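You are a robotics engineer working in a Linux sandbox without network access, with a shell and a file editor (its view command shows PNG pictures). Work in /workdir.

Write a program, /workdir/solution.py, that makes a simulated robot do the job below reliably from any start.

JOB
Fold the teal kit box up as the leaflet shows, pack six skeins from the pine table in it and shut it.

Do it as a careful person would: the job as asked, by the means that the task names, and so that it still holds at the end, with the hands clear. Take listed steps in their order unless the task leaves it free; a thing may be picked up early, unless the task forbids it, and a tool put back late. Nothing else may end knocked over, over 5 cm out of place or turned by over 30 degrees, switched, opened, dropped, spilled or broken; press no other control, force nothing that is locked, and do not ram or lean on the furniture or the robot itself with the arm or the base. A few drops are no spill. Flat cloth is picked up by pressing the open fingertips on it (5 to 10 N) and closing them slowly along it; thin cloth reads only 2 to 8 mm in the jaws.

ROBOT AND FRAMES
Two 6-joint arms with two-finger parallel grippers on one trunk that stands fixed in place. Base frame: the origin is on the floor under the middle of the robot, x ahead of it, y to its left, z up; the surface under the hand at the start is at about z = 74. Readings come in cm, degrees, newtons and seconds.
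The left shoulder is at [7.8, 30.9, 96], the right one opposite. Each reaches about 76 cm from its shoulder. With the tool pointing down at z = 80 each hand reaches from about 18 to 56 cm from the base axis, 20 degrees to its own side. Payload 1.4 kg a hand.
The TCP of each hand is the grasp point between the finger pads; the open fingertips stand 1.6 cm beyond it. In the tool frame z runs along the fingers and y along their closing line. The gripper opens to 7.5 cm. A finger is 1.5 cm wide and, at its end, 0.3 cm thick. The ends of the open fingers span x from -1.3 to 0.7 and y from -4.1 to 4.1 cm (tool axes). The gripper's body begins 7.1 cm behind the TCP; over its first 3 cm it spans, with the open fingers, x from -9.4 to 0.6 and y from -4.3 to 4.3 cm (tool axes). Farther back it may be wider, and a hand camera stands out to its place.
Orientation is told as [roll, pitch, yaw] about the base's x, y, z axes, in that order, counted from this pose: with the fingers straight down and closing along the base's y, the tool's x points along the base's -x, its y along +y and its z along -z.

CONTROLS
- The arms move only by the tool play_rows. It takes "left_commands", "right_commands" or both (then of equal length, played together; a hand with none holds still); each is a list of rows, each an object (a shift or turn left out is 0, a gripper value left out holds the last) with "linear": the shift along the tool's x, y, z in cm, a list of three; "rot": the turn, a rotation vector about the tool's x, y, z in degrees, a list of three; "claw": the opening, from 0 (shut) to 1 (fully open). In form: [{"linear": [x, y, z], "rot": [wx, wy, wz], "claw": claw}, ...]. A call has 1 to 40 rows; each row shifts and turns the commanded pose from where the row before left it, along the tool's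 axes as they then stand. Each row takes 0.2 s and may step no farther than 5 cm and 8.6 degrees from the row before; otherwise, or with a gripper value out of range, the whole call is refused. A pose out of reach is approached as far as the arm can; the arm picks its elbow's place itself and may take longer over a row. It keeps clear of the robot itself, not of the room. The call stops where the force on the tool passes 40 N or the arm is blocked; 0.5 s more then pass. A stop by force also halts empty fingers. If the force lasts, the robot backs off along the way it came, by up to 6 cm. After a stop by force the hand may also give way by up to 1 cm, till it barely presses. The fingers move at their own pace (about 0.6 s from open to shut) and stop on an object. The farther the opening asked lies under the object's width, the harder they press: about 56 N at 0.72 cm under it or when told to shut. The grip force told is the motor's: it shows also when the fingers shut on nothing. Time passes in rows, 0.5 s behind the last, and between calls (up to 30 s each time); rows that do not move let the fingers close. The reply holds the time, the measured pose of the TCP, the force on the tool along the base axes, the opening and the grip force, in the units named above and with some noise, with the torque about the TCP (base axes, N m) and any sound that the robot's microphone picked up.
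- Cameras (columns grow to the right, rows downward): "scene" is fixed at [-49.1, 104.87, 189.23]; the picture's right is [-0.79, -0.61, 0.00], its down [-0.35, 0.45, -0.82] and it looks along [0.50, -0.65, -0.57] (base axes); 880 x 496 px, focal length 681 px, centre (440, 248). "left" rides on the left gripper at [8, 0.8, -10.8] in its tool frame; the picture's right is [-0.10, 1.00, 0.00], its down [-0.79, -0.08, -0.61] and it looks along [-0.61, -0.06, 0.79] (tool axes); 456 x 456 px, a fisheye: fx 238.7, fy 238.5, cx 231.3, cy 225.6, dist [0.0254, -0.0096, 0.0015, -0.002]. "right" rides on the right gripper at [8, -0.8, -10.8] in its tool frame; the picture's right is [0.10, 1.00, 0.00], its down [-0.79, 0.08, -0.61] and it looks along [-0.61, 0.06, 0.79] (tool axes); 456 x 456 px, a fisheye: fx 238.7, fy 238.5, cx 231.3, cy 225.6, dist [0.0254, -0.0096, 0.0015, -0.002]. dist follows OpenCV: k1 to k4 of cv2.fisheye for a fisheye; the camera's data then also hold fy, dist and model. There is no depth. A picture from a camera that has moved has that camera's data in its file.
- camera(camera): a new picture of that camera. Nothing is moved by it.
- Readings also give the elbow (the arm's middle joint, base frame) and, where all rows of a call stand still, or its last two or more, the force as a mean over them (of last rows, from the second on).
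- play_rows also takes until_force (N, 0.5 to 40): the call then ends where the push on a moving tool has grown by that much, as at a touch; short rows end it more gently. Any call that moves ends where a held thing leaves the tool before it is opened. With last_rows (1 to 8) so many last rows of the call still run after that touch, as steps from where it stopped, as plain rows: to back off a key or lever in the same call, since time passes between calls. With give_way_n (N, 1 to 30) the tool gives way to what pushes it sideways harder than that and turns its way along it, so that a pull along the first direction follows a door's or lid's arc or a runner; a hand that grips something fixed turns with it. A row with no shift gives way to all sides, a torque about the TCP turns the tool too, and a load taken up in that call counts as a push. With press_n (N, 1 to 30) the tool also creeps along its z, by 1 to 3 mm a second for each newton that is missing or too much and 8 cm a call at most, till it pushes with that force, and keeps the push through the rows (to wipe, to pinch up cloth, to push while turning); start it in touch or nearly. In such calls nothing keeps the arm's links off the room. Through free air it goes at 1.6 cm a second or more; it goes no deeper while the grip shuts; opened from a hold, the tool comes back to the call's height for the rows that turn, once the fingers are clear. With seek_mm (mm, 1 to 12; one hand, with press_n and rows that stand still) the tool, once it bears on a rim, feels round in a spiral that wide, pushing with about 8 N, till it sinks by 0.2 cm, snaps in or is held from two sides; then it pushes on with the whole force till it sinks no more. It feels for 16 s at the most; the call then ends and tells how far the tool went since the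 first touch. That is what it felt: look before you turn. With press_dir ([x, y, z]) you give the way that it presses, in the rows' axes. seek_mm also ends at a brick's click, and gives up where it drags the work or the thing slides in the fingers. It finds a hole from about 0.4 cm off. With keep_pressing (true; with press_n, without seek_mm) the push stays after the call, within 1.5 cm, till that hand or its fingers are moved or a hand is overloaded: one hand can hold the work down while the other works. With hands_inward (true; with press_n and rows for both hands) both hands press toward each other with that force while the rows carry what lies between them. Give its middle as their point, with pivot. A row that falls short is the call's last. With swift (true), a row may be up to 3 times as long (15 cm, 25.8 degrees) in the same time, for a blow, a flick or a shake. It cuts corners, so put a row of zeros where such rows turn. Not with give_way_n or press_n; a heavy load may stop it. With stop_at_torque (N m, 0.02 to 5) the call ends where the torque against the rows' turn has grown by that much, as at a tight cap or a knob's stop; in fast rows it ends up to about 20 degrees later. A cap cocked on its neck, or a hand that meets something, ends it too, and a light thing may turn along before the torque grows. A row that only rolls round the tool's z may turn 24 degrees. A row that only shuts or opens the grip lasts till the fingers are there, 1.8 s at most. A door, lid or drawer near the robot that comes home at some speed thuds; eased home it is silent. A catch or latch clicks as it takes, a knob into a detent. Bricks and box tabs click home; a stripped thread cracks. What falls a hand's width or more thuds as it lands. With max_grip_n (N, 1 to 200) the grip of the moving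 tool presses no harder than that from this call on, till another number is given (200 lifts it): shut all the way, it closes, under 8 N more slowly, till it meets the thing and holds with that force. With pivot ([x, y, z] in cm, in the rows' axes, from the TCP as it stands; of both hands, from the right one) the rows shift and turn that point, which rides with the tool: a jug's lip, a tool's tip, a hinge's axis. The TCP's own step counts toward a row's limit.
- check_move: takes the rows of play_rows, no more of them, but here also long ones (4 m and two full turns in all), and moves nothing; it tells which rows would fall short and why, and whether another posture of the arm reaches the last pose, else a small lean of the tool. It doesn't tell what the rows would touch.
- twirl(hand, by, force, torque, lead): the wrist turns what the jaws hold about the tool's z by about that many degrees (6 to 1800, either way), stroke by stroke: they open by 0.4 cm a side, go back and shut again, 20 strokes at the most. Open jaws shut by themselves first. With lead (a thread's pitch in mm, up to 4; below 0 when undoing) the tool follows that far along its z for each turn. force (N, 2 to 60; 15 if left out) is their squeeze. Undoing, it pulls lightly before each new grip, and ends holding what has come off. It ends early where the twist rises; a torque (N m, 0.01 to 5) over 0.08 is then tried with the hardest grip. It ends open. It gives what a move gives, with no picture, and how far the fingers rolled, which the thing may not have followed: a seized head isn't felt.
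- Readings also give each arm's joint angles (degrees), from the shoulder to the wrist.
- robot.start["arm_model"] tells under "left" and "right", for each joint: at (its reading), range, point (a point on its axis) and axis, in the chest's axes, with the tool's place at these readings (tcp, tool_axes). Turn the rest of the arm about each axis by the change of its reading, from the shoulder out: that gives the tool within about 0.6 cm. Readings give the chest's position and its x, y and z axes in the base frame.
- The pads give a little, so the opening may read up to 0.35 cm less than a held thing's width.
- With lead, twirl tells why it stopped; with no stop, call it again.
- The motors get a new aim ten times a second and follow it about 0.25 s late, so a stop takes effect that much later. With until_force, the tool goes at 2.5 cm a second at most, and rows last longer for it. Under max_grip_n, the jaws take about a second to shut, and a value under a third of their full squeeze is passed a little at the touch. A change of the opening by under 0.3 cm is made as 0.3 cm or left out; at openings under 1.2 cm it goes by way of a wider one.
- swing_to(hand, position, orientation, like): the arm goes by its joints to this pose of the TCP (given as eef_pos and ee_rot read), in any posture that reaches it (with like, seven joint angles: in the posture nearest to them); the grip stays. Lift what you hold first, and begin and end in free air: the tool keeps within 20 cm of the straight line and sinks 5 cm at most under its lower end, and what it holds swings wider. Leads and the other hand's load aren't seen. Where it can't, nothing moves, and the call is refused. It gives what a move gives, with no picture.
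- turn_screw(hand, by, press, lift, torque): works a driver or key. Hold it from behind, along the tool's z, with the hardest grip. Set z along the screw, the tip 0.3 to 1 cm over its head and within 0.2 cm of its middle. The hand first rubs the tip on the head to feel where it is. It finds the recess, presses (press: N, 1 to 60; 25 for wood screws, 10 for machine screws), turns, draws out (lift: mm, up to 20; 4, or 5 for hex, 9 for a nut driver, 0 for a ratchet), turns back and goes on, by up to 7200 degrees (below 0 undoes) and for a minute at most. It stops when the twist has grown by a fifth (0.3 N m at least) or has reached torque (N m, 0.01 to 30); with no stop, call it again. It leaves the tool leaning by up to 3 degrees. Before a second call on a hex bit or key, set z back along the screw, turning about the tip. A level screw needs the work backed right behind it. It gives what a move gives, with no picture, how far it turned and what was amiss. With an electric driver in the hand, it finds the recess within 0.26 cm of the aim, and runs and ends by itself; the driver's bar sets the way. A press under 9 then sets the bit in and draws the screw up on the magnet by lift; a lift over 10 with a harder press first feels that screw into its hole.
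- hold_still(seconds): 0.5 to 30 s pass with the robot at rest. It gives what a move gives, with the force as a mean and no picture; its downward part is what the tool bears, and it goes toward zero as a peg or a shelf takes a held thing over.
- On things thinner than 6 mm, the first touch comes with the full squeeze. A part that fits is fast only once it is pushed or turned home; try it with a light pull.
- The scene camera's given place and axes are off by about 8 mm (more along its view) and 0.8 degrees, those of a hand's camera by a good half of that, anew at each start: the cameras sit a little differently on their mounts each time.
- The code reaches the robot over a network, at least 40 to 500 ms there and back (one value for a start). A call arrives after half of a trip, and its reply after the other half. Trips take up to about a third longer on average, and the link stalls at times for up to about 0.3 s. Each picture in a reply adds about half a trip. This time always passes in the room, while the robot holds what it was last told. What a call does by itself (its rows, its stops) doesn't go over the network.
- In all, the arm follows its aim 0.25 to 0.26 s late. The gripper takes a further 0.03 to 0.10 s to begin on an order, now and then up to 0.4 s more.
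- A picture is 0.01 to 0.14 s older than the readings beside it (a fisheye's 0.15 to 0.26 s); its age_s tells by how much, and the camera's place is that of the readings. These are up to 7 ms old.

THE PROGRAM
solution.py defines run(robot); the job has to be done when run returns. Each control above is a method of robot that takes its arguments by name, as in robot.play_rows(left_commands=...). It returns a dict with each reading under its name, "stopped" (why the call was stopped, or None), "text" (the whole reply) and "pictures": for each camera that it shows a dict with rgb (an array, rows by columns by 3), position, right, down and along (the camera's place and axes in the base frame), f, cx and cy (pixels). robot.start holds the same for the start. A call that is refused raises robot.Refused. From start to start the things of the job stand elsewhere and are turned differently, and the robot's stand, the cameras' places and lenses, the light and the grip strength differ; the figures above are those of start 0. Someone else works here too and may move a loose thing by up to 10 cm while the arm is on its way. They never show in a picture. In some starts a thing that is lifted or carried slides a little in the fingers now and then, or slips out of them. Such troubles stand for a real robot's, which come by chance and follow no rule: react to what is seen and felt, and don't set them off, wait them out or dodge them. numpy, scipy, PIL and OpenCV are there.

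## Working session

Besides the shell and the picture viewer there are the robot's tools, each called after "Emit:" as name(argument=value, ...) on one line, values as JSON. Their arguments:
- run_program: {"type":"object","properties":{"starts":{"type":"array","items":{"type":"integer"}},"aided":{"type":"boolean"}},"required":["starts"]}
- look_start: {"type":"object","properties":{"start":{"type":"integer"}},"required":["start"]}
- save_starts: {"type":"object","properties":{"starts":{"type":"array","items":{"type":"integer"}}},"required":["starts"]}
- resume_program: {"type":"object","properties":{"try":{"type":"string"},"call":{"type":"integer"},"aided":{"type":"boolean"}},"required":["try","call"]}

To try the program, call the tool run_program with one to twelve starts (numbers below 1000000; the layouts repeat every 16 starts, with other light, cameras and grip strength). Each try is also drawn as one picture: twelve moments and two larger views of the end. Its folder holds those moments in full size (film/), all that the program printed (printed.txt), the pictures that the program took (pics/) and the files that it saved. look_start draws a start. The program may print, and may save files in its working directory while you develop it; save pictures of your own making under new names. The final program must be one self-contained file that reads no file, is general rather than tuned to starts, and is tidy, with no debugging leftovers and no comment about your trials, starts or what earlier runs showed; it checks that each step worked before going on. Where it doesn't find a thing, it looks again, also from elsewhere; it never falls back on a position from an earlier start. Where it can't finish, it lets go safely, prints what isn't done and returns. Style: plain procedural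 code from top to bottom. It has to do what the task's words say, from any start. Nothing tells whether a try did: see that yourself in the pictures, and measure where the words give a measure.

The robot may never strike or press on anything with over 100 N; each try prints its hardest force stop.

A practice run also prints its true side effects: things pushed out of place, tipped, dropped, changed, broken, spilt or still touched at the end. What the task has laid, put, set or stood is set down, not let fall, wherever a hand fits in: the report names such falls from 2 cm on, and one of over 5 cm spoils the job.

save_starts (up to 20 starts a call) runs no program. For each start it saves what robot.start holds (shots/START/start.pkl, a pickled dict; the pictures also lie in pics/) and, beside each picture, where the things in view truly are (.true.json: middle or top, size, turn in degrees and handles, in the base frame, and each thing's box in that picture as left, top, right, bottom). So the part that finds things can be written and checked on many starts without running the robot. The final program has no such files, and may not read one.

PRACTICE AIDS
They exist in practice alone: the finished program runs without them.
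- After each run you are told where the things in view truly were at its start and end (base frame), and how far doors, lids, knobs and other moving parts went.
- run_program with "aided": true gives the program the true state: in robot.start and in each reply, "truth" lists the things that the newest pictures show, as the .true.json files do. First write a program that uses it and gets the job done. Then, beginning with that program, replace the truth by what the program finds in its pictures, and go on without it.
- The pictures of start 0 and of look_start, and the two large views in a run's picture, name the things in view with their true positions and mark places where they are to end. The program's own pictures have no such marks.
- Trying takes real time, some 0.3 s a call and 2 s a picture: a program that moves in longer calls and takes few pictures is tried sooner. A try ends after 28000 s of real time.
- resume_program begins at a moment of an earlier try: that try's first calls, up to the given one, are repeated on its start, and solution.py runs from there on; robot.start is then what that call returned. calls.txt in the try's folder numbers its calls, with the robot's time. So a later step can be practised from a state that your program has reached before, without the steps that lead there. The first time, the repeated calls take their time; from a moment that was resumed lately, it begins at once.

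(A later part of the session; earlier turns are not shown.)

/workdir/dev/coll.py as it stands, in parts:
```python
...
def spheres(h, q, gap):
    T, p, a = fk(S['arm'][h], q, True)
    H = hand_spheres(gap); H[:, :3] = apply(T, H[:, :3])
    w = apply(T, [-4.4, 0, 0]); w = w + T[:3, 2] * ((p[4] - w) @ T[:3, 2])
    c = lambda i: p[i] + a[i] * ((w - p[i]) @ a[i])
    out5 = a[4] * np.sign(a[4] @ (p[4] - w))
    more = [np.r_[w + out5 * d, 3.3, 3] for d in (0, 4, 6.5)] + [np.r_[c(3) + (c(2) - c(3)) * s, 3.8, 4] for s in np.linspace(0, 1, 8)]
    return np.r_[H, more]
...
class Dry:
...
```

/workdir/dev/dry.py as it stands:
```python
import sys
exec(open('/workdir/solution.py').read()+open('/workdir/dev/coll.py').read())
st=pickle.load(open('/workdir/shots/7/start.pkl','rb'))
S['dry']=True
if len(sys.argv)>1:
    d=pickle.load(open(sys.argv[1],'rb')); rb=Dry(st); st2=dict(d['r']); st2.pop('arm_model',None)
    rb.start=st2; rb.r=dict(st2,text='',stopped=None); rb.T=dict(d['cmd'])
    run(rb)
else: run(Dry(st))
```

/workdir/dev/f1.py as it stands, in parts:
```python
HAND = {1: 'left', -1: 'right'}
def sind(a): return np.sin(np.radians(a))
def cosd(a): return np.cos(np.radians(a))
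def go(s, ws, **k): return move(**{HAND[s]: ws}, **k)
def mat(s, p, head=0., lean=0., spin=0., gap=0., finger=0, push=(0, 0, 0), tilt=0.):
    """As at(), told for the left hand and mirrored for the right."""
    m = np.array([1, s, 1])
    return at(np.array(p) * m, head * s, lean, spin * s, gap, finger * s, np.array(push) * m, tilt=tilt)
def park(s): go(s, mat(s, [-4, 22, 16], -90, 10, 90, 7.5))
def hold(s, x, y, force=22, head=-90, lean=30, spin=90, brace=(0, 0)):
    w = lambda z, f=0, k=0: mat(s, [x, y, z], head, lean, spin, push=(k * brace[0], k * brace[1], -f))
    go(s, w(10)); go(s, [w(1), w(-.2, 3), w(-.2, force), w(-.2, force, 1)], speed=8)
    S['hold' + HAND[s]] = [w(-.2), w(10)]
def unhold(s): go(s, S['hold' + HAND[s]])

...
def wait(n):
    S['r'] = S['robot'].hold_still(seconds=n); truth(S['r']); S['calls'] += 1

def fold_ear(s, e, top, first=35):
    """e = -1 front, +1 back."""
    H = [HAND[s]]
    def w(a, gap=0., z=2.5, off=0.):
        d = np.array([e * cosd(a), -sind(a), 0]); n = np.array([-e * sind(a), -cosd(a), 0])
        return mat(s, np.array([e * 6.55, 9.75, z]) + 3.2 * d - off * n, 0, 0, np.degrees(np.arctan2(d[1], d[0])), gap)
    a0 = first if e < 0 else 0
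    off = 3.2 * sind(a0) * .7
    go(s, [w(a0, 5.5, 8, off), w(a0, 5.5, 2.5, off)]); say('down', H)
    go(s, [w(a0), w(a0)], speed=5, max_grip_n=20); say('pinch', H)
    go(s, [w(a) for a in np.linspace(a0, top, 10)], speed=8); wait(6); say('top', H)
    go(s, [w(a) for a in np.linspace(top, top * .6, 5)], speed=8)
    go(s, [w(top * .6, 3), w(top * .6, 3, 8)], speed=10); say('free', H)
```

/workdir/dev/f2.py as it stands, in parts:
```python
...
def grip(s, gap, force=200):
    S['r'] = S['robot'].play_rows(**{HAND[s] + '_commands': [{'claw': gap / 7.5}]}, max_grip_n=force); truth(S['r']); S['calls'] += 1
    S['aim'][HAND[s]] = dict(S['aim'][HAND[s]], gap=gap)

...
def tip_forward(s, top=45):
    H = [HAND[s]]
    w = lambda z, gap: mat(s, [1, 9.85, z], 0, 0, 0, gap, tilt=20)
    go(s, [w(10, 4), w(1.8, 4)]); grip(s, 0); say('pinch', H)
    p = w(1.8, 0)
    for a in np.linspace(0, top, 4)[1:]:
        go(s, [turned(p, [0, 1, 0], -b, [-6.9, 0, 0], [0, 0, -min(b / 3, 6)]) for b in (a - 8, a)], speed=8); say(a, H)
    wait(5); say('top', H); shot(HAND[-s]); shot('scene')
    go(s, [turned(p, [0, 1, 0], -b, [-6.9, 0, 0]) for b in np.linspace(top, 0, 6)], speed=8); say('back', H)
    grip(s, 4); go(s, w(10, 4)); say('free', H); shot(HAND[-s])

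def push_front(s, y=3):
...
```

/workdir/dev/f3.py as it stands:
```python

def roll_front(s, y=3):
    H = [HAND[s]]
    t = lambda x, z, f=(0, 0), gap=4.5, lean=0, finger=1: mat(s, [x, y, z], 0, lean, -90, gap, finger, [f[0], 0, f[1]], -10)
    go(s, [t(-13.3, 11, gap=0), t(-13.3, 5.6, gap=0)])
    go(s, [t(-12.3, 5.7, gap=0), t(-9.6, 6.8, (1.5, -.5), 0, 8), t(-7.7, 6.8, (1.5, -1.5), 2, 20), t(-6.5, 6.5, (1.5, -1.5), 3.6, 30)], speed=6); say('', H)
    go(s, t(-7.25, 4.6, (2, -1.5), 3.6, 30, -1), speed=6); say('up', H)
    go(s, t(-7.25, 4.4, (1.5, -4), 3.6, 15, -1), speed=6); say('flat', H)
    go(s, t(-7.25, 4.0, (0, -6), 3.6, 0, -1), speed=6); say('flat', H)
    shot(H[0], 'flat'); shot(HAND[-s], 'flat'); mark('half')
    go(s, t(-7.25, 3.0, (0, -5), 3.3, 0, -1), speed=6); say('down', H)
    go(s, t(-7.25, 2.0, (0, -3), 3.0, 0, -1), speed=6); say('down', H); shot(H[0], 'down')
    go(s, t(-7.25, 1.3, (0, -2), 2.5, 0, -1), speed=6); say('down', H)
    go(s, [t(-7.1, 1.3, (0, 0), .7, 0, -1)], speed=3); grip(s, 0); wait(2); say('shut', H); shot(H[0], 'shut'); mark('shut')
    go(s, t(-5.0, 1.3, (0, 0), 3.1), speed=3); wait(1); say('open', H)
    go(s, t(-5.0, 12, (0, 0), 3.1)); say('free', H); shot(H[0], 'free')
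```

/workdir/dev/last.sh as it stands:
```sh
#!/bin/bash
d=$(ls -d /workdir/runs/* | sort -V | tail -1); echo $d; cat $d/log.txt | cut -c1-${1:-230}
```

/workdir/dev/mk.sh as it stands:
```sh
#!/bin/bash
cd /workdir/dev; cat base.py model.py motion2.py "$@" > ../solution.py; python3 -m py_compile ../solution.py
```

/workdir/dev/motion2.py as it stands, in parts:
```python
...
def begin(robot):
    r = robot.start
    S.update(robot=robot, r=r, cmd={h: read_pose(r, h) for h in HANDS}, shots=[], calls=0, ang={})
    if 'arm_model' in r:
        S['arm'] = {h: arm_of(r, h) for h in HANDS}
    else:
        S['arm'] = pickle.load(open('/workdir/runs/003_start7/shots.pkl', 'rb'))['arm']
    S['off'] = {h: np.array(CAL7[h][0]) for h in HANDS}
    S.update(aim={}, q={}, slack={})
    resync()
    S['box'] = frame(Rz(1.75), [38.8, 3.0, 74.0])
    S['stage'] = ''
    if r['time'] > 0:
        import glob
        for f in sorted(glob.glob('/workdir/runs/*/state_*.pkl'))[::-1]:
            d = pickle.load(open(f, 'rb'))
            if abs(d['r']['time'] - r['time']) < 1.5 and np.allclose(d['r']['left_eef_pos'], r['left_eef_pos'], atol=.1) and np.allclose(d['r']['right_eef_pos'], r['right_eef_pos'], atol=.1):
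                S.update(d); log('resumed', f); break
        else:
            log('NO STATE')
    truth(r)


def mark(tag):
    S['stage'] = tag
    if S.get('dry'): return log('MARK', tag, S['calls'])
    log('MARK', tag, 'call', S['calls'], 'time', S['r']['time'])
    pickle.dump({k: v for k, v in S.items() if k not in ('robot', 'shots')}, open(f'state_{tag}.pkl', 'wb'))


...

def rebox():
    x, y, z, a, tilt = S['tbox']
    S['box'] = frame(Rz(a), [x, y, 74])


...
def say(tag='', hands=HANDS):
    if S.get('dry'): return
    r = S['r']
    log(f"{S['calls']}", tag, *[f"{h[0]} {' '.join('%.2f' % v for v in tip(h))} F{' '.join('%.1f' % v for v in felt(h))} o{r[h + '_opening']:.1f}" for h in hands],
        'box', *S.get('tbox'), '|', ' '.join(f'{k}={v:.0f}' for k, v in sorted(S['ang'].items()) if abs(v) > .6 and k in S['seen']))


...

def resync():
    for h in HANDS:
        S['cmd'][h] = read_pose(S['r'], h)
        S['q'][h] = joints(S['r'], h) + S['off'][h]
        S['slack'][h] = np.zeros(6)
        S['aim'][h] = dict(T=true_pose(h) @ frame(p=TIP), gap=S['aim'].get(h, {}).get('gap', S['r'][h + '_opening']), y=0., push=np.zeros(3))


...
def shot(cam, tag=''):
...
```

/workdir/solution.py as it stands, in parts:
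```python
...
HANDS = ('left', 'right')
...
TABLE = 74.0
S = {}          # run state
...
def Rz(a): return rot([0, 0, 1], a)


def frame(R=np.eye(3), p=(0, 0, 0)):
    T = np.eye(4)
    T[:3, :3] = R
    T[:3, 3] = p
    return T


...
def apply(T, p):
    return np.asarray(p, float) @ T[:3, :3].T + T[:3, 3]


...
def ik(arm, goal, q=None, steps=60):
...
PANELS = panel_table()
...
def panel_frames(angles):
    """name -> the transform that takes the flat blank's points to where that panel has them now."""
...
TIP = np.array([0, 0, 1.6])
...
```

```bash
cd /workdir; dev/last.sh 200
```

```text
/workdir/runs/028_start7
4 edge r 0.04 -13.97 -0.38 F-0.0 8.9 -2.4 o7.5 box 38.8 3.0 74.1 2.0 0 | 
5 lift r 0.15 -13.65 1.32 F-0.2 10.0 2.5 o7.5 box 38.8 3.0 74.1 2.0 0 | sideR=20
6 rest r 0.17 -15.41 0.21 F-0.1 -0.3 0.6 o7.5 box 38.8 3.0 74.1 2.0 0 | sideR=6
7 under r 0.02 -13.75 -0.35 F0.1 6.1 -3.7 o7.5 box 38.8 3.0 74.1 2.0 0 | sideR=9
8 135 r 0.16 -7.16 2.27 F-0.3 2.5 -1.8 o7.5 box 38.8 3.0 74.1 2.0 0 | sideR=134
9 top r 0.11 -6.82 1.89 F0.2 8.2 -12.5 o7.5 box 38.8 3.0 74.1 2.0 0 | bearR=-11 fearR=-11 sideR=141
10 top r 0.12 -6.63 1.66 F-0.0 7.1 -11.2 o7.5 box 38.8 3.0 74.1 2.0 0 | bearR=-27 fearR=-27 sideR=146
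11 free r 0.08 -12.92 8.64 F-0.1 -0.4 1.4 o7.5 box 38.8 3.0 74.1 2.0 0 | bearR=-11 sideR=85
17 edge l -0.10 13.83 -0.34 F0.1 -8.6 -1.8 o7.5 box 38.8 2.9 74.1 2.0 0 | bearR=-11 fearR=-11 sideR=85
18 lift l -0.06 13.42 1.69 F0.0 -9.3 3.6 o7.5 box 38.8 2.9 74.1 2.0 0 | bearR=-11 fearR=-11 sideL=24 sideR=85
19 rest l -0.18 15.56 0.04 F0.2 0.1 1.0 o7.5 box 38.8 2.9 74.1 2.0 0 | bearR=-11 fearR=-11 sideL=5 sideR=85
20 under l -0.11 13.58 -0.20 F-0.1 -6.2 -4.6 o7.5 box 38.8 2.9 74.1 2.0 0 | bearR=-11 fearR=-11 sideL=10 sideR=85
21 135 l 0.05 7.21 2.49 F0.1 -3.1 -2.2 o7.5 box 38.8 2.9 74.1 2.0 0 | bearR=-11 fearR=-11 sideL=132 sideR=85
22 top l 0.01 6.81 2.03 F0.3 -8.5 -12.3 o7.5 box 38.8 2.9 74.1 2.0 0 | bearL=-10 bearR=-11 fearL=-10 fearR=-11 sideL=140 sideR=85
23 top l 0.04 6.63 1.82 F0.2 -7.5 -11.1 o7.5 box 38.8 2.9 74.1 2.0 0 | bearL=-26 bearR=-11 fearL=-26 fearR=-11 sideL=145 sideR=85
24 free l -0.14 13.02 8.97 F0.0 0.3 1.5 o7.5 box 38.8 2.9 74.1 2.0 0 | bearR=-11 fearL=-10 fearR=-11 sideL=85 sideR=85
MARK sides call 25 time 58.0
28 down l -10.20 9.94 2.51 F0.0 -1.1 -1.3 o5.4 box 38.9 2.9 74.1 2.0 0 | bearR=-11 fearL=-6 sideL=66 sideR=85
29 pinch l -10.99 10.66 2.52 F2.0 -2.8 -2.9 o2.8 box 38.9 2.9 74.1 2.0 0 | bearR=-11 fearL=-3 sideL=67 sideR=85
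31 top l -2.60 6.79 2.91 F-1.4 0.8 -2.3 o0.2 box 39.0 3.1 74.1 1.0 0 | bearL=-10 bearR=-11 fearL=140 sideL=91 sideR=85
TEXT ["left hand out of reach, approached as far as the arm can: row 1 (row 1: the arm can't take that pose from this posture; short by 0.0 cm and 4.0 degrees)"]
STOPPED None
33 free l -6.50 4.98 2.97 F0.0 0.0 0.0 o1.5 box 39.1 3.1 74.1 0.0 0 | bearR=-11 fearL=82 sideL=85 sideR=85
40 down r -11.20 -14.02 0.69 F-0.3 2.7 -14.8 o5.5 box 39.4 2.6 74.1 0.0 0 | bearL=-10 fearL=82 sideL=83
41 pinch r -9.85 -11.87 0.16 F-1.3 2.7 -10.7 o0.0 box 39.4 2.6 74.1 0.0 0 | bearL=-10 fearL=82 sideL=83
43 top r -9.39 -11.92 0.07 F5.4 6.8 4.4 o0.0 box 39.4 2.6 74.1 1.0 0 | bearL=-10 fearL=82 sideL=83
45 free r -8.20 -8.52 3.93 F-1.1 2.4 0.4 o3.0 box 39.4 2.6 74.1 1.0 0 | bearL=-10 fearL=82 fearR=-1 sideL=82 sideR=22
MARK ears call 48 time 123.8
UNREACHABLE 49 left [1.0, 9.85, 10.0] [21.0, 61.0, 48.0, 88.0, 83.0, 21.0] 1.0
50 pinch l 0.44 11.35 1.32 F-0.3 -0.9 3.4 o0.2 box 39.3 4.2 74.2 1.0 0 | bearL=-10 fearL=82 sideL=91
51 15.0 l -0.49 11.40 3.28 F-0.6 -0.4 -2.2 o0.2 box 38.5 4.3 76.2 1.0 14 | back=-1 bearL=-10 fearL=82 front=12 rim=2 sideL=91 sideR=16
52 30.0 l -2.19 11.43 4.89 F-0.3 0.4 -2.1 o0.2 box 37.2 4.3 77.6 1.0 27 | back=-1 bearL=-10 fearL=83 front=26 rim=2 sideL=89 sideR=6
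53 45.0 l -3.67 11.35 6.28 F-2.3 1.2 4.8 o0.2 box 36.2 4.3 78.9 1.0 43 | back=-1 bearL=-10 bearR=-5 fearL=86 front=42 rim=1 sideL=89 sideR=4
54 top l -3.68 11.33 6.27 F-2.5 1.1 5.0 o0.2 box 36.2 4.3 78.9 1.0 43 | back=-1 bearL=-10 bearR=-5 fearL=86 front=43 rim=1 sideL=90 sideR=4
57 back l 0.62 11.36 1.61 F-0.4 -0.9 3.7 o0.2 box 39.4 4.1 74.3 0.0 1 | bearL=-10 fearL=82 front=20 inner=1 rim=1 sideL=89
UNREACHABLE 59 left [1.0, 9.85, 10.0] [21.0, 61.0, 48.0, 88.0, 83.0, 21.0] 1.0
59 free l 1.24 11.19 9.29 F0.1 -0.8 4.7 o4.0 box 39.4 4.1 74.2 0.0 0 | bearL=-10 fearL=82 fearR=19 front=20 rim=1 sideL=85 sideR=7
MARK tipped call 60 time 142.9
64 30 r -17.70 -6.10 0.04 F4.9 2.6 -4.1 o3.0 box 39.4 4.1 74.1 0.0 0 | bearL=-10 fearL=82 fearR=15 sideL=72
65 45 r -16.47 -6.38 0.18 F4.9 3.7 6.7 o3.0 box 39.7 4.0 74.1 2.0 0 | bearL=-10 fearL=82 fearR=15 sideL=71
66 60 r -15.42 -7.21 1.17 F5.1 5.1 9.8 o3.0 box 40.3 3.9 74.1 4.0 0 | bearL=-10 fearL=82 fearR=15 front=6 sideL=71
67 75 r -9.66 -4.84 2.85 F-0.3 2.2 6.7 o3.0 box 40.7 3.9 74.1 6.0 0 | bearL=-10 fearL=82 fearR=15 front=11 sideL=71
68 90 r -6.71 -4.36 3.16 F-0.8 1.7 4.3 o3.0 box 40.7 3.9 74.1 6.0 0 | bearL=-10 fearL=82 fearR=15 front=11 sideL=71
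71 free r -13.51 -4.14 8.39 F-0.2 1.9 5.2 o3.0 box 40.7 3.9 74.1 6.0 0 | bearL=-10 fearL=82 fearR=15 front=11 sideL=71
MARK front call 71 time 163.1
```

```bash
cd /workdir/dev
python3 - <<'EOF'
s=open('motion2.py').read()
s=s.replace("""            resync()
            break""","""            resync([h for h in HANDS if r['stopped'] or h + ' hand out of reach' in r['text']])
            break""").replace("""def resync():
    for h in HANDS:""","""def resync(hands=HANDS):
    for h in hands:""").replace("""def rebox():
""","""def rebox():
    if S.get('dry'): return
""")
open('motion2.py','w').write(s)
s=open('f1.py').read()
i=s.index("    a0 = first if e < 0 else 0"); j=s.index("    go(s, [w(a) for a in np.linspace(a0, top, 10)]")
s=s[:i]+"""    a0 = first if e < 0 else 0
    if e < 0:
        o = lambda z, y=12.9, gap=7: mat(s, [-9.3, y, z], 0, 0, a0 - 180, gap, -1)
        go(s, [o(8), o(2.5)]); say('down', H)
        go(s, [o(2.5, 10.5, 4), w(a0, .6)], speed=5)
    else:
        go(s, [w(a0, 5.5, 8, .8), w(a0, 5.5, 2.5, .8)]); say('down', H)
        go(s, w(a0, .6), speed=5)
    grip(s, 0); say('pinch', H)
"""+s[j:]
s=s.replace("first=35","first=40")
open('f1.py','w').write(s)
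EOF
cat > e8.py <<'EOF'

def run(robot):
    begin(robot)
    hold(-1, 4, 3, 12); fold_ear(1, -1, 140); unhold(-1); park(-1)
    hold(1, 4, 3, 12); fold_ear(-1, -1, 140); shot('right'); unhold(1); park(-1); rebox(); mark('ears')
    tip_forward(1); rebox(); mark('tipped')
    hold(1, 3.5, 3.5, 15, -90, 35, 75)
    push_front(-1); mark('front')
EOF
sed -i 's/go(s, \[w(10, 4), w(1.8, 4)\]); grip/go(s, [w(8, 4), w(1.8, 4)]); grip/; s/grip(s, 4); go(s, w(10, 4)); say/grip(s, 4); go(s, w(8, 4)); say/' f2.py
./mk.sh f1.py f2.py f3.py e8.py; python3 dry.py ../runs/028_start7/state_sides.pkl
python3 - <<'EOF'
exec(open('/workdir/solution.py').read())
S['box']=np.eye(4)
for f in (1,-1): print(f, apply(mat(1,[0,0,0],0,0,-140,7,f)['T'],[0,0,0]))
EOF
```

```text
resumed /workdir/runs/028_start7/state_sides.pkl
TIGHT 35 hands 2.6 j5/cam
TIGHT 47 hands 2.5 cam/j5
MARK ears 48
TIGHT 53 platl 4.1 cam
TIGHT 57 platl 4.1 cam
MARK tipped 60
TIGHT 63 platr 3.8 body
TIGHT 64 platr 3.8 body
MARK front 71
1 [-2.24975663  2.68115555  0.        ]
-1 [ 2.24975663 -2.68115555  0.        ]
```

```bash
cd /workdir/dev; sed -i 's/4, 3, 12)/4.5, 4.5, 12)/g' e8.py; ./mk.sh f1.py f2.py f3.py e8.py; python3 dry.py ../runs/028_start7/state_sides.pkl
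```

```text
resumed /workdir/runs/028_start7/state_sides.pkl
MARK ears 48
TIGHT 53 platl 4.1 cam
TIGHT 57 platl 4.1 cam
MARK tipped 60
TIGHT 63 platr 3.8 body
TIGHT 64 platr 3.8 body
MARK front 71
```

Emit:
resume_program(try="028_start7", call=25, aided=true)

```text
start 7: the program ran to its end; ended at 165 s after 46 calls; force stops 0; side effects: kit box is still touched; picture: runs/029_start7/film.png
truly, at the start (base frame, cm): teal kit box middle [38.8, 3.0, 74.1], turned -88.0 degrees; skein middle [23.3, -20.6, 75.3], turned -82.0 degrees; teal kit box inside top [39.0, 3.0, 74.3], turned -88.0 degrees; skein middle [47.6, 26.2, 75.3], turned -132.0 degrees; skein middle [30.4, 23.2, 75.3], turned -168.0 degrees; skein middle [47.4, -24.0, 75.3], turned 50.0 degrees; skein middle [39.3, 24.1, 75.3], turned -139.0 degrees; skein middle [30.8, -19.7, 75.3], turned -31.0 degrees; teal kit box right front ear middle [29.7, -9.3, 74.1], turned to -0.0 degrees (shut 90.0, open 0.0); teal kit box right side middle [39.2, -9.0, 74.1], turned to 0.0 degrees (shut 90.0, open 0.0); teal kit box left side middle [38.5, 15.0, 74.1], turned to 0.0 degrees (shut 90.0, open 0.0); teal kit box left front ear middle [29.0, 14.7, 74.1], turned to -0.0 degrees (shut 90.0, open 0.0); teal kit box front wall middle [29.5, 2.7, 74.1], turned to -0.0 degrees (shut 90.0, open 0.0); teal kit box wall top middle [26.8, 2.7, 74.1], turned to -0.0 degrees (shut 90.0, open 0.0); teal kit box inner wall middle [24.2, 2.6, 74.1], turned to -0.0 degrees (shut 90.0, open 0.0); teal kit box right back ear middle [48.4, -8.7, 74.1], turned to 0.0 degrees (shut 90.0, open 0.0)
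truly, at the end (base frame, cm): teal kit box middle [39.7, 3.0, 74.1], turned -85.0 degrees; skein middle [23.3, -20.6, 75.3], turned -82.0 degrees; teal kit box inside top [39.9, 3.0, 74.3], turned -85.0 degrees; skein middle [47.6, 26.2, 75.3], turned -132.0 degrees; skein middle [30.4, 23.2, 75.3], turned -168.0 degrees; skein middle [47.4, -24.0, 75.3], turned 50.0 degrees; skein middle [39.3, 24.2, 75.3], turned -137.0 degrees; skein middle [30.8, -19.7, 75.3], turned -31.0 degrees; teal kit box left side middle [38.9, 12.8, 76.5], turned to 85.1 degrees (shut 90.0, open 0.0); teal kit box back wall middle [49.0, 3.8, 74.2], turned to 0.0 degrees (shut 90.0, open 0.0); teal kit box left back ear middle [48.0, 14.0, 76.4], turned to -10.3 degrees (shut 90.0, open 0.0); teal kit box left front ear middle [32.2, 9.4, 76.7], turned to 81.5 degrees (shut 90.0, open 0.0); teal kit box inner wall middle [25.7, 1.8, 77.0], turned to -0.4 degrees (shut 90.0, open 0.0); teal kit box front wall middle [30.7, 2.2, 75.0], turned to 21.9 degrees (shut 90.0, open 0.0); teal kit box wall top middle [28.2, 2.0, 76.0], turned to -0.2 degrees (shut 90.0, open 0.0); teal kit box right front ear middle [33.3, -4.6, 76.8], turned to 80.1 degrees (shut 90.0, open 0.0)
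truly, parts that move: teal kit box right front ear turns from 90 (shut) to 0 (open) degrees: -0 at the start, -26.7 to 137.6 on the way, 80.1 at the end; teal kit box right side turns from 90 (shut) to 0 (open) degrees: 0 at the start, 0 to 145.8 on the way, 84.1 at the end; teal kit box left side turns from 90 (shut) to 0 (open) degrees: 0 at the start, 0 to 145.4 on the way, 85.1 at the end; teal kit box left front ear turns from 90 (shut) to 0 (open) degrees: -0 at the start, -25.7 to 139.5 on the way, 81.5 at the end; teal kit box front wall turns from 90 (shut) to 0 (open) degrees: -0 at the start, -0 to 43.1 on the way, 21.9 at the end; teal kit box wall top turns from 90 (shut) to 0 (open) degrees: -0 at the start, -2.1 to 1.4 on the way, -0.2 at the end; teal kit box inner wall turns from 90 (shut) to 0 (open) degrees: -0 at the start, -1.8 to 1.2 on the way, -0.4 at the end; teal kit box right back ear turns from 90 (shut) to 0 (open) degrees: 0 at the start, -26.7 to 0 on the way, -10.8 at the end
```

```bash
cd /workdir; dev/last.sh 200
```

```text
/workdir/runs/029_start7
resumed /workdir/runs/028_start7/state_sides.pkl
28 down l -9.35 13.06 2.36 F-0.3 -0.4 2.5 o7.2 box 38.9 3.0 74.1 2.0 0 | bearR=-11 fearL=-10 sideL=85 sideR=85
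30 pinch l -8.65 8.16 2.52 F-1.3 -0.9 2.4 o0.2 box 38.7 2.9 74.2 3.0 0 | bearR=-11 fearL=39 sideL=90 sideR=85
32 top l -5.19 8.47 2.39 F1.1 -0.8 1.0 o0.2 box 38.8 3.0 74.2 2.0 0 | bearR=-11 fearL=140 sideL=91 sideR=85
34 free l -6.79 6.83 8.24 F-0.2 -0.5 -0.5 o3.0 box 38.8 3.0 74.1 2.0 0 | bearR=-11 fearL=82 sideL=85 sideR=85
39 down r -9.37 -12.74 2.18 F0.2 -0.4 -1.1 o7.2 box 38.8 3.0 74.1 2.0 0 | bearL=-10 fearL=82 fearR=-11 sideL=85 sideR=85
41 pinch r -8.51 -7.96 2.50 F-0.6 0.7 -1.2 o0.2 box 38.6 3.0 74.1 1.0 0 | bearL=-10 fearL=82 fearR=39 sideL=85 sideR=90
43 top r -5.26 -8.63 2.44 F1.0 1.4 -1.6 o0.2 box 39.0 2.9 74.2 2.0 1 | back=1 bearL=-10 fearL=82 fearR=138 sideL=85 sideR=92
45 free r -6.54 -6.67 8.04 F-0.2 0.5 -0.8 o3.0 box 39.0 2.8 74.1 3.0 0 | bearL=-10 fearL=82 fearR=81 sideL=85 sideR=86
MARK ears call 48 time 126.0
50 pinch l 0.87 9.99 1.62 F-0.1 0.1 0.7 o0.2 box 39.1 3.1 74.2 3.0 0 | bearL=-10 fearL=82 fearR=81 sideL=90
51 15.0 l -0.06 10.08 3.41 F0.3 -0.1 -4.7 o0.2 box 38.3 3.2 75.7 3.0 13 | back=-1 bearL=-10 fearL=82 fearR=80 front=13 sideL=90
52 30.0 l -1.41 10.07 5.17 F0.6 0.3 -6.4 o0.2 box 37.5 3.1 77.3 3.0 28 | back=-1 bearL=-10 bearR=-11 fearL=83 front=28 sideL=89
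53 45.0 l -3.04 9.99 6.73 F0.2 0.6 -3.7 o0.2 box 36.4 3.1 78.9 3.0 43 | back=-1 bearL=-10 bearR=-11 fearL=86 front=43 sideL=89 sideR=84
54 top l -3.05 9.98 6.73 F0.2 0.6 -3.7 o0.2 box 36.4 3.1 78.9 3.0 43 | back=-1 bearL=-10 bearR=-11 fearL=86 front=43 sideL=89 sideR=84
57 back l 1.06 9.96 1.89 F-0.3 -0.1 -0.1 o0.2 box 39.1 2.9 74.3 2.0 1 | bearL=-10 fearL=82 front=21 inner=1 rim=1 sideL=89
59 free l 1.02 9.99 8.04 F-0.1 -0.2 -0.4 o4.0 box 39.1 2.9 74.2 2.0 0 | bearL=-10 fearL=82 front=21 inner=1 rim=1 sideL=85
MARK tipped call 60 time 145.0
64 30 r -16.15 -3.36 2.36 F4.6 0.3 0.2 o3.0 box 39.4 3.0 74.1 4.0 0 | bearL=-10 fearL=82 fearR=80 front=15 inner=-2 rim=-2 sideL=85
65 45 r -11.80 -2.76 5.06 F0.6 -0.0 3.1 o3.0 box 39.7 3.0 74.1 5.0 0 | bearL=-10 fearL=82 fearR=80 front=22 sideL=85
66 60 r -9.53 -2.49 6.83 F0.1 0.3 -0.2 o3.0 box 39.7 3.0 74.1 5.0 0 | bearL=-10 fearL=82 fearR=80 front=22 sideL=85
67 75 r -7.54 -2.53 7.87 F0.4 0.4 -2.1 o3.0 box 39.7 3.0 74.1 5.0 0 | bearL=-10 fearL=82 fearR=80 front=22 sideL=85
68 90 r -4.73 -2.48 8.09 F-0.2 -0.1 0.3 o3.0 box 39.7 3.0 74.1 5.0 0 | bearL=-10 fearL=82 fearR=80 front=22 sideL=85 sideR=84
71 free r -11.85 -2.85 13.15 F0.3 0.3 -1.5 o3.0 box 39.7 3.0 74.1 5.0 0 | bearL=-10 fearL=82 fearR=80 front=22 sideL=85
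MARK front call 71 time 165.1
```

```bash
cd /workdir/dev; cat >> f3.py <<'EOF'

def raise_front(s, y=3, top=130, low=15):
    H = [HAND[s]]
    a0 = S['ang'].get('front', 21)
    t = lambda x, z, f=(0, 0), lean=4, gap=3: mat(s, [x, y, z], 0, lean, -90, gap, -1, [f[0], 0, f[1]], np.interp(z, [2, 6], [0, -10]))
    e = lambda a, n, u, r=9.85: t(-6.9 - r * cosd(a), r * sind(a) - 1.7, (n, u))
    go(s, [t(-17.4, 6), t(-17.4, 9.85 * sind(a0) - 1.7)])
    go(s, [e(a0, 0, 0), e(a0 + 2, 3, 1)], speed=5); say('edge', H)
    for a, n, u in ((35, 3, 2), (50, 2.5, 1.5), (65, 2, 1)):
        go(s, [e(a - 7, n, u), e(a, n, u)], speed=8); say(a, H)
    def w(front, way, gap=0., f=(0, 0), r=3.0):
        return mat(s, [-6.9 - 5.4 * cosd(front) - r * cosd(way), y, .13 + 5.4 * sind(front) + r * sind(way)], 0, 90 - way, -90, gap, 0, [f[0], 0, f[1]], -10)
    go(s, w(58, 90, .8, (2, 0)), speed=5); grip(s, 0); say('pinch', H)
    go(s, [w(45, 105, 0, (0, -2)), w(30, 120, 0, (-1, -3)), w(low, top, 0, (-1, -4))], speed=8); say('', H); wait(5); say('', H); shot(HAND[-s])
    go(s, [w(35, top - 5), w(45, 115)], speed=8); say('', H)
    grip(s, 3); go(s, [w(45, 110, 3, r=5.5), mat(s, [-10, y, 11], 0, 0, -90, 3, tilt=-10)]); say('free', H); shot(HAND[-s])

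def roll_front(s, y=3):
    H = [HAND[s]]
    t = lambda x, z, f=(0, 0), gap=4.5, lean=0, finger=1: mat(s, [x, y, z], 0, lean, -90, gap, finger, [f[0], 0, f[1]], -10)
    go(s, [t(-13.3, 11, gap=0), t(-13.3, 5.8, gap=0)])
    go(s, [t(-12.3, 5.9, gap=0), t(-9.6, 6.8, (1.5, -.5), 0, 8), t(-7.7, 6.8, (1.5, -1.5), 2, 20), t(-6.5, 6.5, (1.5, -1.5), 3.6, 30)], speed=6); say('', H)
    go(s, t(-7.3, 4.6, (2, -1.5), 3.6, 30, -1), speed=6); say('up', H)
    go(s, t(-7.4, 4.4, (0, -3), 3.6, 15, -1), speed=6); say('flat', H)
    go(s, t(-7.4, 4.0, (-1, -5), 3.6, 0, -1), speed=6); say('flat', H)
    shot(H[0], 'flat'); shot(HAND[-s], 'flat'); mark('half')
    go(s, t(-7.3, 3.0, (0, -5), 3.3, 0, -1), speed=6); say('down', H)
    go(s, t(-7.25, 2.0, (0, -3), 3.0, 0, -1), speed=6); say('down', H); shot(H[0], 'down')
    go(s, t(-7.25, 1.3, (0, -2), 2.5, 0, -1), speed=6); say('down', H)
    go(s, [t(-7.1, 1.3, (0, 0), .7, 0, -1)], speed=3); grip(s, 0); wait(2); say('shut', H); shot(H[0], 'shut'); mark('shut')
    go(s, t(-5.0, 1.3, (0, 0), 3.1), speed=3); wait(1); say('open', H)
    go(s, t(-5.0, 12, (0, 0), 3.1)); say('free', H); shot(H[0], 'free')
EOF
cat > e8.py <<'EOF'

def run(robot):
    begin(robot)
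    hold(1, 6, 5, 22, -80, 35, 75)
    raise_front(-1); rebox(); mark('creased')
    roll_front(-1, 3); mark('rolled')
EOF
./mk.sh f1.py f2.py f3.py e8.py; python3 dry.py ../runs/029_start7/state_tipped.pkl
```

```text
resumed /workdir/runs/029_start7/state_tipped.pkl
TIGHT 63 platr 3.0 body
TIGHT 64 platr 3.7 body
MARK creased 76
MARK half 83
MARK shut 91
MARK rolled 95
```

```bash
cd /workdir/dev; sed -i 's/lean=4, gap=3: mat(s, \[x, y, z\], 0, lean, -90, gap, -1/lean=0, gap=3: mat(s, [x, y, z], 0, lean, -90, gap, -1/' f3.py; ./mk.sh f1.py f2.py f3.py e8.py; python3 dry.py ../runs/029_start7/state_tipped.pkl
```

```text
resumed /workdir/runs/029_start7/state_tipped.pkl
TIGHT 63 platr 3.7 body
TIGHT 64 platr 4.4 body
MARK creased 76
MARK half 83
MARK shut 91
MARK rolled 95
```

Emit:
resume_program(try="029_start7", call=60, aided=true)

```text
start 7: the program ran to its end; ended at 194 s after 35 calls; force stops 0; side effects: kit box is still touched; kit box left side is still touched; picture: runs/030_start7/film.png
truly, at the start (base frame, cm): teal kit box middle [38.8, 3.0, 74.1], turned -88.0 degrees; skein middle [23.3, -20.6, 75.3], turned -82.0 degrees; teal kit box inside top [39.0, 3.0, 74.3], turned -88.0 degrees; skein middle [47.6, 26.2, 75.3], turned -132.0 degrees; skein middle [30.4, 23.2, 75.3], turned -168.0 degrees; skein middle [47.4, -24.0, 75.3], turned 50.0 degrees; skein middle [39.3, 24.1, 75.3], turned -139.0 degrees; skein middle [30.8, -19.7, 75.3], turned -31.0 degrees; teal kit box right front ear middle [29.7, -9.3, 74.1], turned to -0.0 degrees (shut 90.0, open 0.0); teal kit box right side middle [39.2, -9.0, 74.1], turned to 0.0 degrees (shut 90.0, open 0.0); teal kit box left side middle [38.5, 15.0, 74.1],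 turned to 0.0 degrees (shut 90.0, open 0.0); teal kit box left front ear middle [29.0, 14.7, 74.1], turned to -0.0 degrees (shut 90.0, open 0.0); teal kit box front wall middle [29.5, 2.7, 74.1], turned to -0.0 degrees (shut 90.0, open 0.0); teal kit box wall top middle [26.8, 2.7, 74.1], turned to -0.0 degrees (shut 90.0, open 0.0); teal kit box inner wall middle [24.2, 2.6, 74.1], turned to -0.0 degrees (shut 90.0, open 0.0); teal kit box right back ear middle [48.4, -8.7, 74.1], turned to 0.0 degrees (shut 90.0, open 0.0)
truly, at the end (base frame, cm): teal kit box middle [39.2, 2.9, 74.1], turned -88.0 degrees; skein middle [23.3, -20.6, 75.3], turned -82.0 degrees; teal kit box inside top [39.3, 2.9, 74.3], turned -88.0 degrees; skein middle [47.6, 26.2, 75.3], turned -132.0 degrees; skein middle [30.4, 23.2, 75.3], turned -168.0 degrees; skein middle [47.4, -24.0, 75.3], turned 50.0 degrees; skein middle [39.3, 24.2, 75.3], turned -137.0 degrees; skein middle [30.8, -19.7, 75.3], turned -31.0 degrees; teal kit box left back ear middle [47.9, 14.0, 76.3], turned to -10.3 degrees (shut 90.0, open 0.0); teal kit box left side middle [38.7, 13.2, 76.4], turned to 75.6 degrees (shut 90.0, open 0.0); teal kit box back wall middle [48.4, 3.3, 74.2], turned to 0.0 degrees (shut 90.0, open 0.0); teal kit box inner wall middle [30.4, 2.6, 80.6], turned to 58.1 degrees (shut 90.0, open 0.0); teal kit box wall top middle [29.4, 2.5, 78.3], turned to 6.2 degrees (shut 90.0, open 0.0); teal kit box right front ear middle [32.4, -4.8, 77.1], turned to 80.8 degrees (shut 90.0, open 0.0); teal kit box front wall middle [30.9, 2.6, 76.1], turned to 55.1 degrees (shut 90.0, open 0.0); teal kit box left front ear middle [31.9, 10.1, 77.1], turned to 81.8 degrees (shut 90.0, open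 0.0)
truly, parts that move: teal kit box right front ear turns from 90 (shut) to 0 (open) degrees: -0 at the start, -10.8 to 137.6 on the way, 80.8 at the end; teal kit box right side turns from 90 (shut) to 0 (open) degrees: 0 at the start, 0 to 92.1 on the way, 76.2 at the end; teal kit box left side turns from 90 (shut) to 0 (open) degrees: 0 at the start, 0 to 91 on the way, 75.6 at the end; teal kit box left front ear turns from 90 (shut) to 0 (open) degrees: -0 at the start, -10.3 to 139.5 on the way, 81.8 at the end; teal kit box front wall turns from 90 (shut) to 0 (open) degrees: -0 at the start, -0 to 96 on the way, 55.1 at the end; teal kit box wall top turns from 90 (shut) to 0 (open) degrees: -0 at the start, -0.5 to 15.8 on the way, 6.2 at the end; teal kit box inner wall turns from 90 (shut) to 0 (open) degrees: -0 at the start, -0 to 101.3 on the way, 58.1 at the end; teal kit box right back ear turns from 90 (shut) to 0 (open) degrees: 0 at the start, -10.8 to 0 on the way, -10.8 at the end
```

```bash
cd /workdir; dev/last.sh 200
```

```text
/workdir/runs/030_start7
resumed /workdir/runs/029_start7/state_tipped.pkl
64 edge r -16.17 -2.71 2.31 F3.6 -0.1 -1.7 o3.1 box 39.1 2.9 74.1 2.0 0 | bearL=-10 fearL=82 fearR=80 front=17 sideL=73
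65 35 r -15.20 -2.72 4.44 F3.9 -0.0 -1.5 o3.1 box 39.1 2.9 74.1 2.0 0 | bearL=-10 fearL=82 fearR=80 front=29 inner=2 rim=2 sideL=73
66 50 r -13.59 -2.70 6.42 F3.7 0.2 -2.3 o3.0 box 39.1 2.9 74.1 2.0 0 | bearL=-10 fearL=82 fearR=80 front=40 inner=5 rim=6 sideL=73
67 65 r -11.38 -2.76 7.94 F3.2 0.2 -3.5 o3.0 box 39.1 2.9 74.1 2.0 0 | bearL=-10 fearL=82 fearR=82 front=54 inner=7 rim=8 sideL=73
69 pinch r -9.17 -2.56 8.23 F1.8 0.4 -2.7 o0.2 box 39.1 2.9 74.1 2.0 0 | bearL=-10 fearL=82 fearR=84 front=62 inner=14 rim=13 sideL=73
70  r -10.17 -2.78 3.87 F-1.1 -0.3 -4.9 o0.2 box 39.1 2.9 74.1 2.0 0 | bearL=-10 fearL=82 fearR=81 front=14 inner=100 rim=16 sideL=73
71  r -10.19 -2.75 3.85 F-0.9 -0.3 -4.7 o0.2 box 39.1 2.9 74.1 2.0 0 | bearL=-10 fearL=82 fearR=81 front=14 inner=101 rim=15 sideL=73
73  r -9.63 -2.67 6.51 F0.4 -0.4 -1.2 o0.2 box 39.1 2.9 74.1 2.0 0 | bearL=-10 fearL=82 fearR=81 front=40 inner=67 rim=8 sideL=73
75 free r -9.74 -2.87 10.90 F-0.0 0.1 -0.2 o3.0 box 39.1 2.9 74.1 2.0 0 | bearL=-10 fearL=82 fearR=81 front=30 inner=58 rim=6 sideL=72
MARK creased call 76 time 172.2
78  r -6.74 -3.22 6.31 F2.2 0.5 -1.4 o3.6 box 39.1 2.9 74.1 2.0 0 | bearL=-10 fearR=82 front=60 inner=86 rim=11 sideL=72 sideR=80
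79 up r -7.31 -3.24 4.61 F3.0 0.8 -2.8 o3.7 box 39.1 2.9 74.1 2.0 0 | bearL=-10 fearR=88 front=85 inner=75 rim=9 sideL=72 sideR=80
80 flat r -7.31 -3.15 5.08 F1.7 1.4 -9.5 o3.6 box 39.1 2.9 74.1 2.0 0 | bearL=-10 fearR=89 front=89 inner=73 rim=9 sideL=72 sideR=80
81 flat r -7.09 -3.15 5.60 F-0.5 1.8 -13.4 o3.6 box 39.1 2.9 74.1 2.0 0 | bearL=-10 fearR=103 front=92 inner=73 rim=9 sideL=74 sideR=80
MARK half call 83 time 180.2
84 down r -6.44 -3.12 5.28 F0.7 2.6 -17.7 o3.3 box 39.1 2.9 74.1 2.0 0 | bearL=-10 fearR=127 front=96 inner=73 rim=9 sideL=75 sideR=79
85 down r -6.23 -2.99 5.16 F1.3 3.3 -20.3 o3.1 box 39.1 2.9 74.1 2.0 0 | bearL=-10 fearR=129 front=96 inner=73 rim=10 sideL=76 sideR=78
87 down r -6.19 -2.89 5.18 F2.2 3.9 -23.2 o2.6 box 39.1 2.9 74.1 2.0 0 | bearL=-10 fearR=126 front=96 inner=72 rim=11 sideL=76 sideR=78
90 shut r -6.07 -2.79 5.30 F2.8 3.6 -20.1 o0.0 box 39.1 2.9 74.1 2.0 0 | bearL=-10 fearR=122 front=96 inner=69 rim=13 sideL=76 sideR=77
MARK shut call 91 time 189.3
93 open r -4.78 -2.85 5.36 F5.3 3.2 -20.3 o3.1 box 39.2 2.9 74.1 2.0 0 | bearL=-10 fearR=121 front=96 inner=70 rim=12 sideL=76 sideR=76
94 free r -4.97 -2.84 12.04 F-0.0 -0.3 0.5 o3.1 box 39.2 2.9 74.1 2.0 0 | bearL=-10 fearL=82 fearR=81 front=55 inner=58 rim=6 sideL=76
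MARK rolled call 95 time 193.5
```

```bash
cd /workdir/dev
cat >> coll.py <<'EOF'
def panel_points(angles, skip=('floor',)):
    F = panel_frames(angles); out = []
    for n, (par, _, _, poly) in PANELS.items():
        if n in skip: continue
        poly = np.array(poly, np.float32); lo, hi = poly.min(0), poly.max(0)
        g = np.array([(x, y) for x in np.linspace(lo[0], hi[0], int((hi[0] - lo[0]) / .7) + 2) for y in np.linspace(lo[1], hi[1], int((hi[1] - lo[1]) / .7) + 2)
                      if cv2.pointPolygonTest(poly, (float(x), float(y)), True) > -.05])
        p = apply(F[n], np.c_[g, np.full(len(g), .125)])
        out.append(p[p[:, 2] > .6])
    return np.concatenate(out)
def best_holder(s, track, angles, xr=(-2, 6), yr=(-4, 8), n=1500, seed=0, z=0.):
    """track: list of (q, gap) of the other hand."""
    from scipy.spatial import cKDTree
    h = HAND[s]; o = HAND[-s]; rng = np.random.default_rng(seed)
    O = np.concatenate([spheres(o, q, g) for q, g in track[::max(1, len(track) // 14)]])
    tree = cKDTree(np.concatenate([apply(S['box'], panel_points(a)) for a in angles]))
    arm = S['arm'][h]
    def score(v):
        w = mat(s, [v[0], v[1], z], v[2], v[3], v[4]); q, e = ik(arm, w['T'] @ frame(p=-TIP), None, 25)
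        if e > .1: return -9 - e, None
        X = spheres(h, q, 0)
        hands = (np.linalg.norm(X[:, None, :3] - O[None, :, :3], axis=2) - X[:, None, 3] - O[None, :, 3]).min()
        box = (tree.query(X[:, :3])[0] - X[:, 3]).min()
        Y = X[X[:, 4] > 0]; tab = (Y[:, 2] - Y[:, 3] - TABLE).min()
        lim = np.minimum(q - arm['range'][:, 0], arm['range'][:, 1] - q).min()
        plat = (np.linalg.norm(np.maximum(np.abs(X[:, :3] - [0, 0, 87.5]) - [15, 38, 2.5], 0), axis=1) - X[:, 3]).min()
        return min(hands - 3.5, (box - .5) * 2, tab - 3, (lim - 6) / 3, plat - 4.5) - v[3] * .01, (hands, box, tab, lim, plat)
    lo = np.array([xr[0], yr[0], -180, 0, -180]); hi = np.array([xr[1], yr[1], 180, 38, 180])
    best = (-99, None, None)
    for i in range(n):
        v = rng.uniform(lo, hi) if i < n // 3 else np.clip(best[1] + rng.normal(size=5) * [1, 1, 15, 4, 15] * rng.choice([.3, 1]), lo, hi)
        sc, info = score(v)
        if sc > best[0]: best = (sc, v, info)
    print('holder', s, np.round(best[1], 1), 'hands/box/table/lim/plat', np.round(best[2], 1))
def record(s, fn):
    track = []; old = globals()['command_for']
    def rec(h, w):
        G = old(h, w)
        if h == HAND[s]: track.append((S['q'][h].copy(), w['gap']))
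        return G
    globals()['command_for'] = rec
    fn(); globals()['command_for'] = old
    return track
EOF
cat > plan.py <<'EOF'
import sys
exec(open('/workdir/solution.py').read()+open('/workdir/dev/coll.py').read())
S['dry']=True
begin(Dry(pickle.load(open('/workdir/shots/7/start.pkl','rb'))))
def setbox(x,y=0,a=0): S['box']=frame(Rz(a),[x,y,74])
exec(sys.argv[1])
EOF
./mk.sh f1.py f2.py f3.py e8.py; time python3 plan.py "
setbox(39.1,2.9,2)
A=dict(sideL=85,sideR=85,fearL=87,fearR=87,bearL=-11,bearR=-11)
go(-1,mat(-1,[-12,5,12],0,0,-90))
t=record(-1,lambda:(raise_front(-1,5),roll_front(-1,5)))
best_holder(1,t,[A],(1,5.5))
"
```

```text
TIGHT 2 platr 3.8 body
TIGHT 3 platr 4.5 body
MARK half 22
MARK shut 30
holder 1 [   5.5    4.4 -130.    28.4   98.6] hands/box/table/lim/plat [ 5.6  1.6  5.5 16.2 17.4]
real	0m14.776s
user	0m12.741s
sys	0m2.161s
```

```bash
cd /workdir/dev; cat > e8.py <<'EOF'

def run(robot):
    begin(robot)
    hold(-1, 4.5, 4, 15); fold_ear(1, -1, 149); unhold(-1); park(-1)
    hold(1, 4.5, 4, 15); fold_ear(-1, -1, 149); shot('right'); unhold(1); park(-1); rebox(); mark('ears')
    tip_forward(1); rebox(); mark('tipped')
    hold(1, 5, 4.4, 22, -130, 28, 98)
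    raise_front(-1, 5); rebox(); mark('creased')
    roll_front(-1, 5); mark('rolled')
EOF
./mk.sh f1.py f2.py f3.py e8.py; python3 dry.py ../runs/028_start7/state_sides.pkl
```

```text
resumed /workdir/runs/028_start7/state_sides.pkl
TIGHT 47 hands 3.4 cam/j5
MARK ears 48
TIGHT 53 platl 4.1 cam
TIGHT 57 platl 4.1 cam
MARK tipped 60
TIGHT 63 platr 3.6 body
TIGHT 70 hands 2.8 body/j5
MARK creased 76
MARK half 83
MARK shut 91
MARK rolled 95
```

Emit:
resume_program(try="028_start7", call=25, aided=true)

```text
start 7: the program ran to its end; ended at 193 s after 70 calls; force stops 0; side effects: kit box is still touched; picture: runs/031_start7/film.png
truly, at the start (base frame, cm): teal kit box middle [38.8, 3.0, 74.1], turned -88.0 degrees; skein middle [23.3, -20.6, 75.3], turned -82.0 degrees; teal kit box inside top [39.0, 3.0, 74.3], turned -88.0 degrees; skein middle [47.6, 26.2, 75.3], turned -132.0 degrees; skein middle [30.4, 23.2, 75.3], turned -168.0 degrees; skein middle [47.4, -24.0, 75.3], turned 50.0 degrees; skein middle [39.3, 24.1, 75.3], turned -139.0 degrees; skein middle [30.8, -19.7, 75.3], turned -31.0 degrees; teal kit box right front ear middle [29.7, -9.3, 74.1], turned to -0.0 degrees (shut 90.0, open 0.0); teal kit box right side middle [39.2, -9.0, 74.1], turned to 0.0 degrees (shut 90.0, open 0.0); teal kit box left side middle [38.5, 15.0, 74.1], turned to 0.0 degrees (shut 90.0, open 0.0); teal kit box left front ear middle [29.0, 14.7, 74.1], turned to -0.0 degrees (shut 90.0, open 0.0); teal kit box front wall middle [29.5, 2.7, 74.1], turned to -0.0 degrees (shut 90.0, open 0.0); teal kit box wall top middle [26.8, 2.7, 74.1], turned to -0.0 degrees (shut 90.0, open 0.0); teal kit box inner wall middle [24.2, 2.6,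 74.1], turned to -0.0 degrees (shut 90.0, open 0.0); teal kit box right back ear middle [48.4, -8.7, 74.1], turned to 0.0 degrees (shut 90.0, open 0.0)
truly, at the end (base frame, cm): teal kit box middle [38.7, 3.0, 74.1], turned -89.0 degrees; skein middle [23.3, -20.6, 75.3], turned -82.0 degrees; teal kit box inside top [38.9, 3.0, 74.3], turned -89.0 degrees; skein middle [47.6, 26.2, 75.3], turned -132.0 degrees; skein middle [30.4, 23.2, 75.3], turned -168.0 degrees; skein middle [47.4, -24.0, 75.3], turned 50.0 degrees; skein middle [39.3, 24.2, 75.3], turned -137.0 degrees; skein middle [30.8, -19.7, 75.3], turned -31.0 degrees; teal kit box back wall middle [48.0, 3.2, 74.1], turned to 0.0 degrees (shut 90.0, open 0.0); teal kit box left back ear middle [47.7, 13.5, 76.4], turned to -10.3 degrees (shut 90.0, open 0.0); teal kit box left side middle [38.5, 12.9, 76.5], turned to 85.2 degrees (shut 90.0, open 0.0); teal kit box inner wall middle [27.7, 2.8, 79.3], turned to 62.8 degrees (shut 90.0, open 0.0); teal kit box right front ear middle [32.0, -4.1, 76.7], turned to 83.9 degrees (shut 90.0, open 0.0); teal kit box left front ear middle [31.9, 9.8, 76.7], turned to 87.0 degrees (shut 90.0, open 0.0); teal kit box wall top middle [27.5, 2.8, 76.8], turned to 7.3 degrees (shut 90.0, open 0.0); teal kit box lid middle [56.7, 3.4, 74.2], turned to -0.0 degrees (shut 90.0, open 0.0)
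truly, parts that move: teal kit box right front ear turns from 90 (shut) to 0 (open) degrees: -0 at the start, -10.8 to 142.7 on the way, 83.9 at the end; teal kit box right side turns from 90 (shut) to 0 (open) degrees: 0 at the start, 0 to 93.3 on the way, 90 at the end; teal kit box left side turns from 90 (shut) to 0 (open) degrees: 0 at the start, 0 to 90.6 on the way, 85.2 at the end; teal kit box left front ear turns from 90 (shut) to 0 (open) degrees: -0 at the start, -10.3 to 147.8 on the way, 87 at the end; teal kit box front wall turns from 90 (shut) to 0 (open) degrees: -0 at the start, -0 to 58.1 on the way, 58.1 at the end; teal kit box wall top turns from 90 (shut) to 0 (open) degrees: -0 at the start, -0.3 to 17.3 on the way, 7.3 at the end; teal kit box inner wall turns from 90 (shut) to 0 (open) degrees: -0 at the start, -0 to 106.6 on the way, 62.8 at the end; teal kit box right back ear turns from 90 (shut) to 0 (open) degrees: 0 at the start, -10.8 to 0 on the way, -10.8 at the end
```

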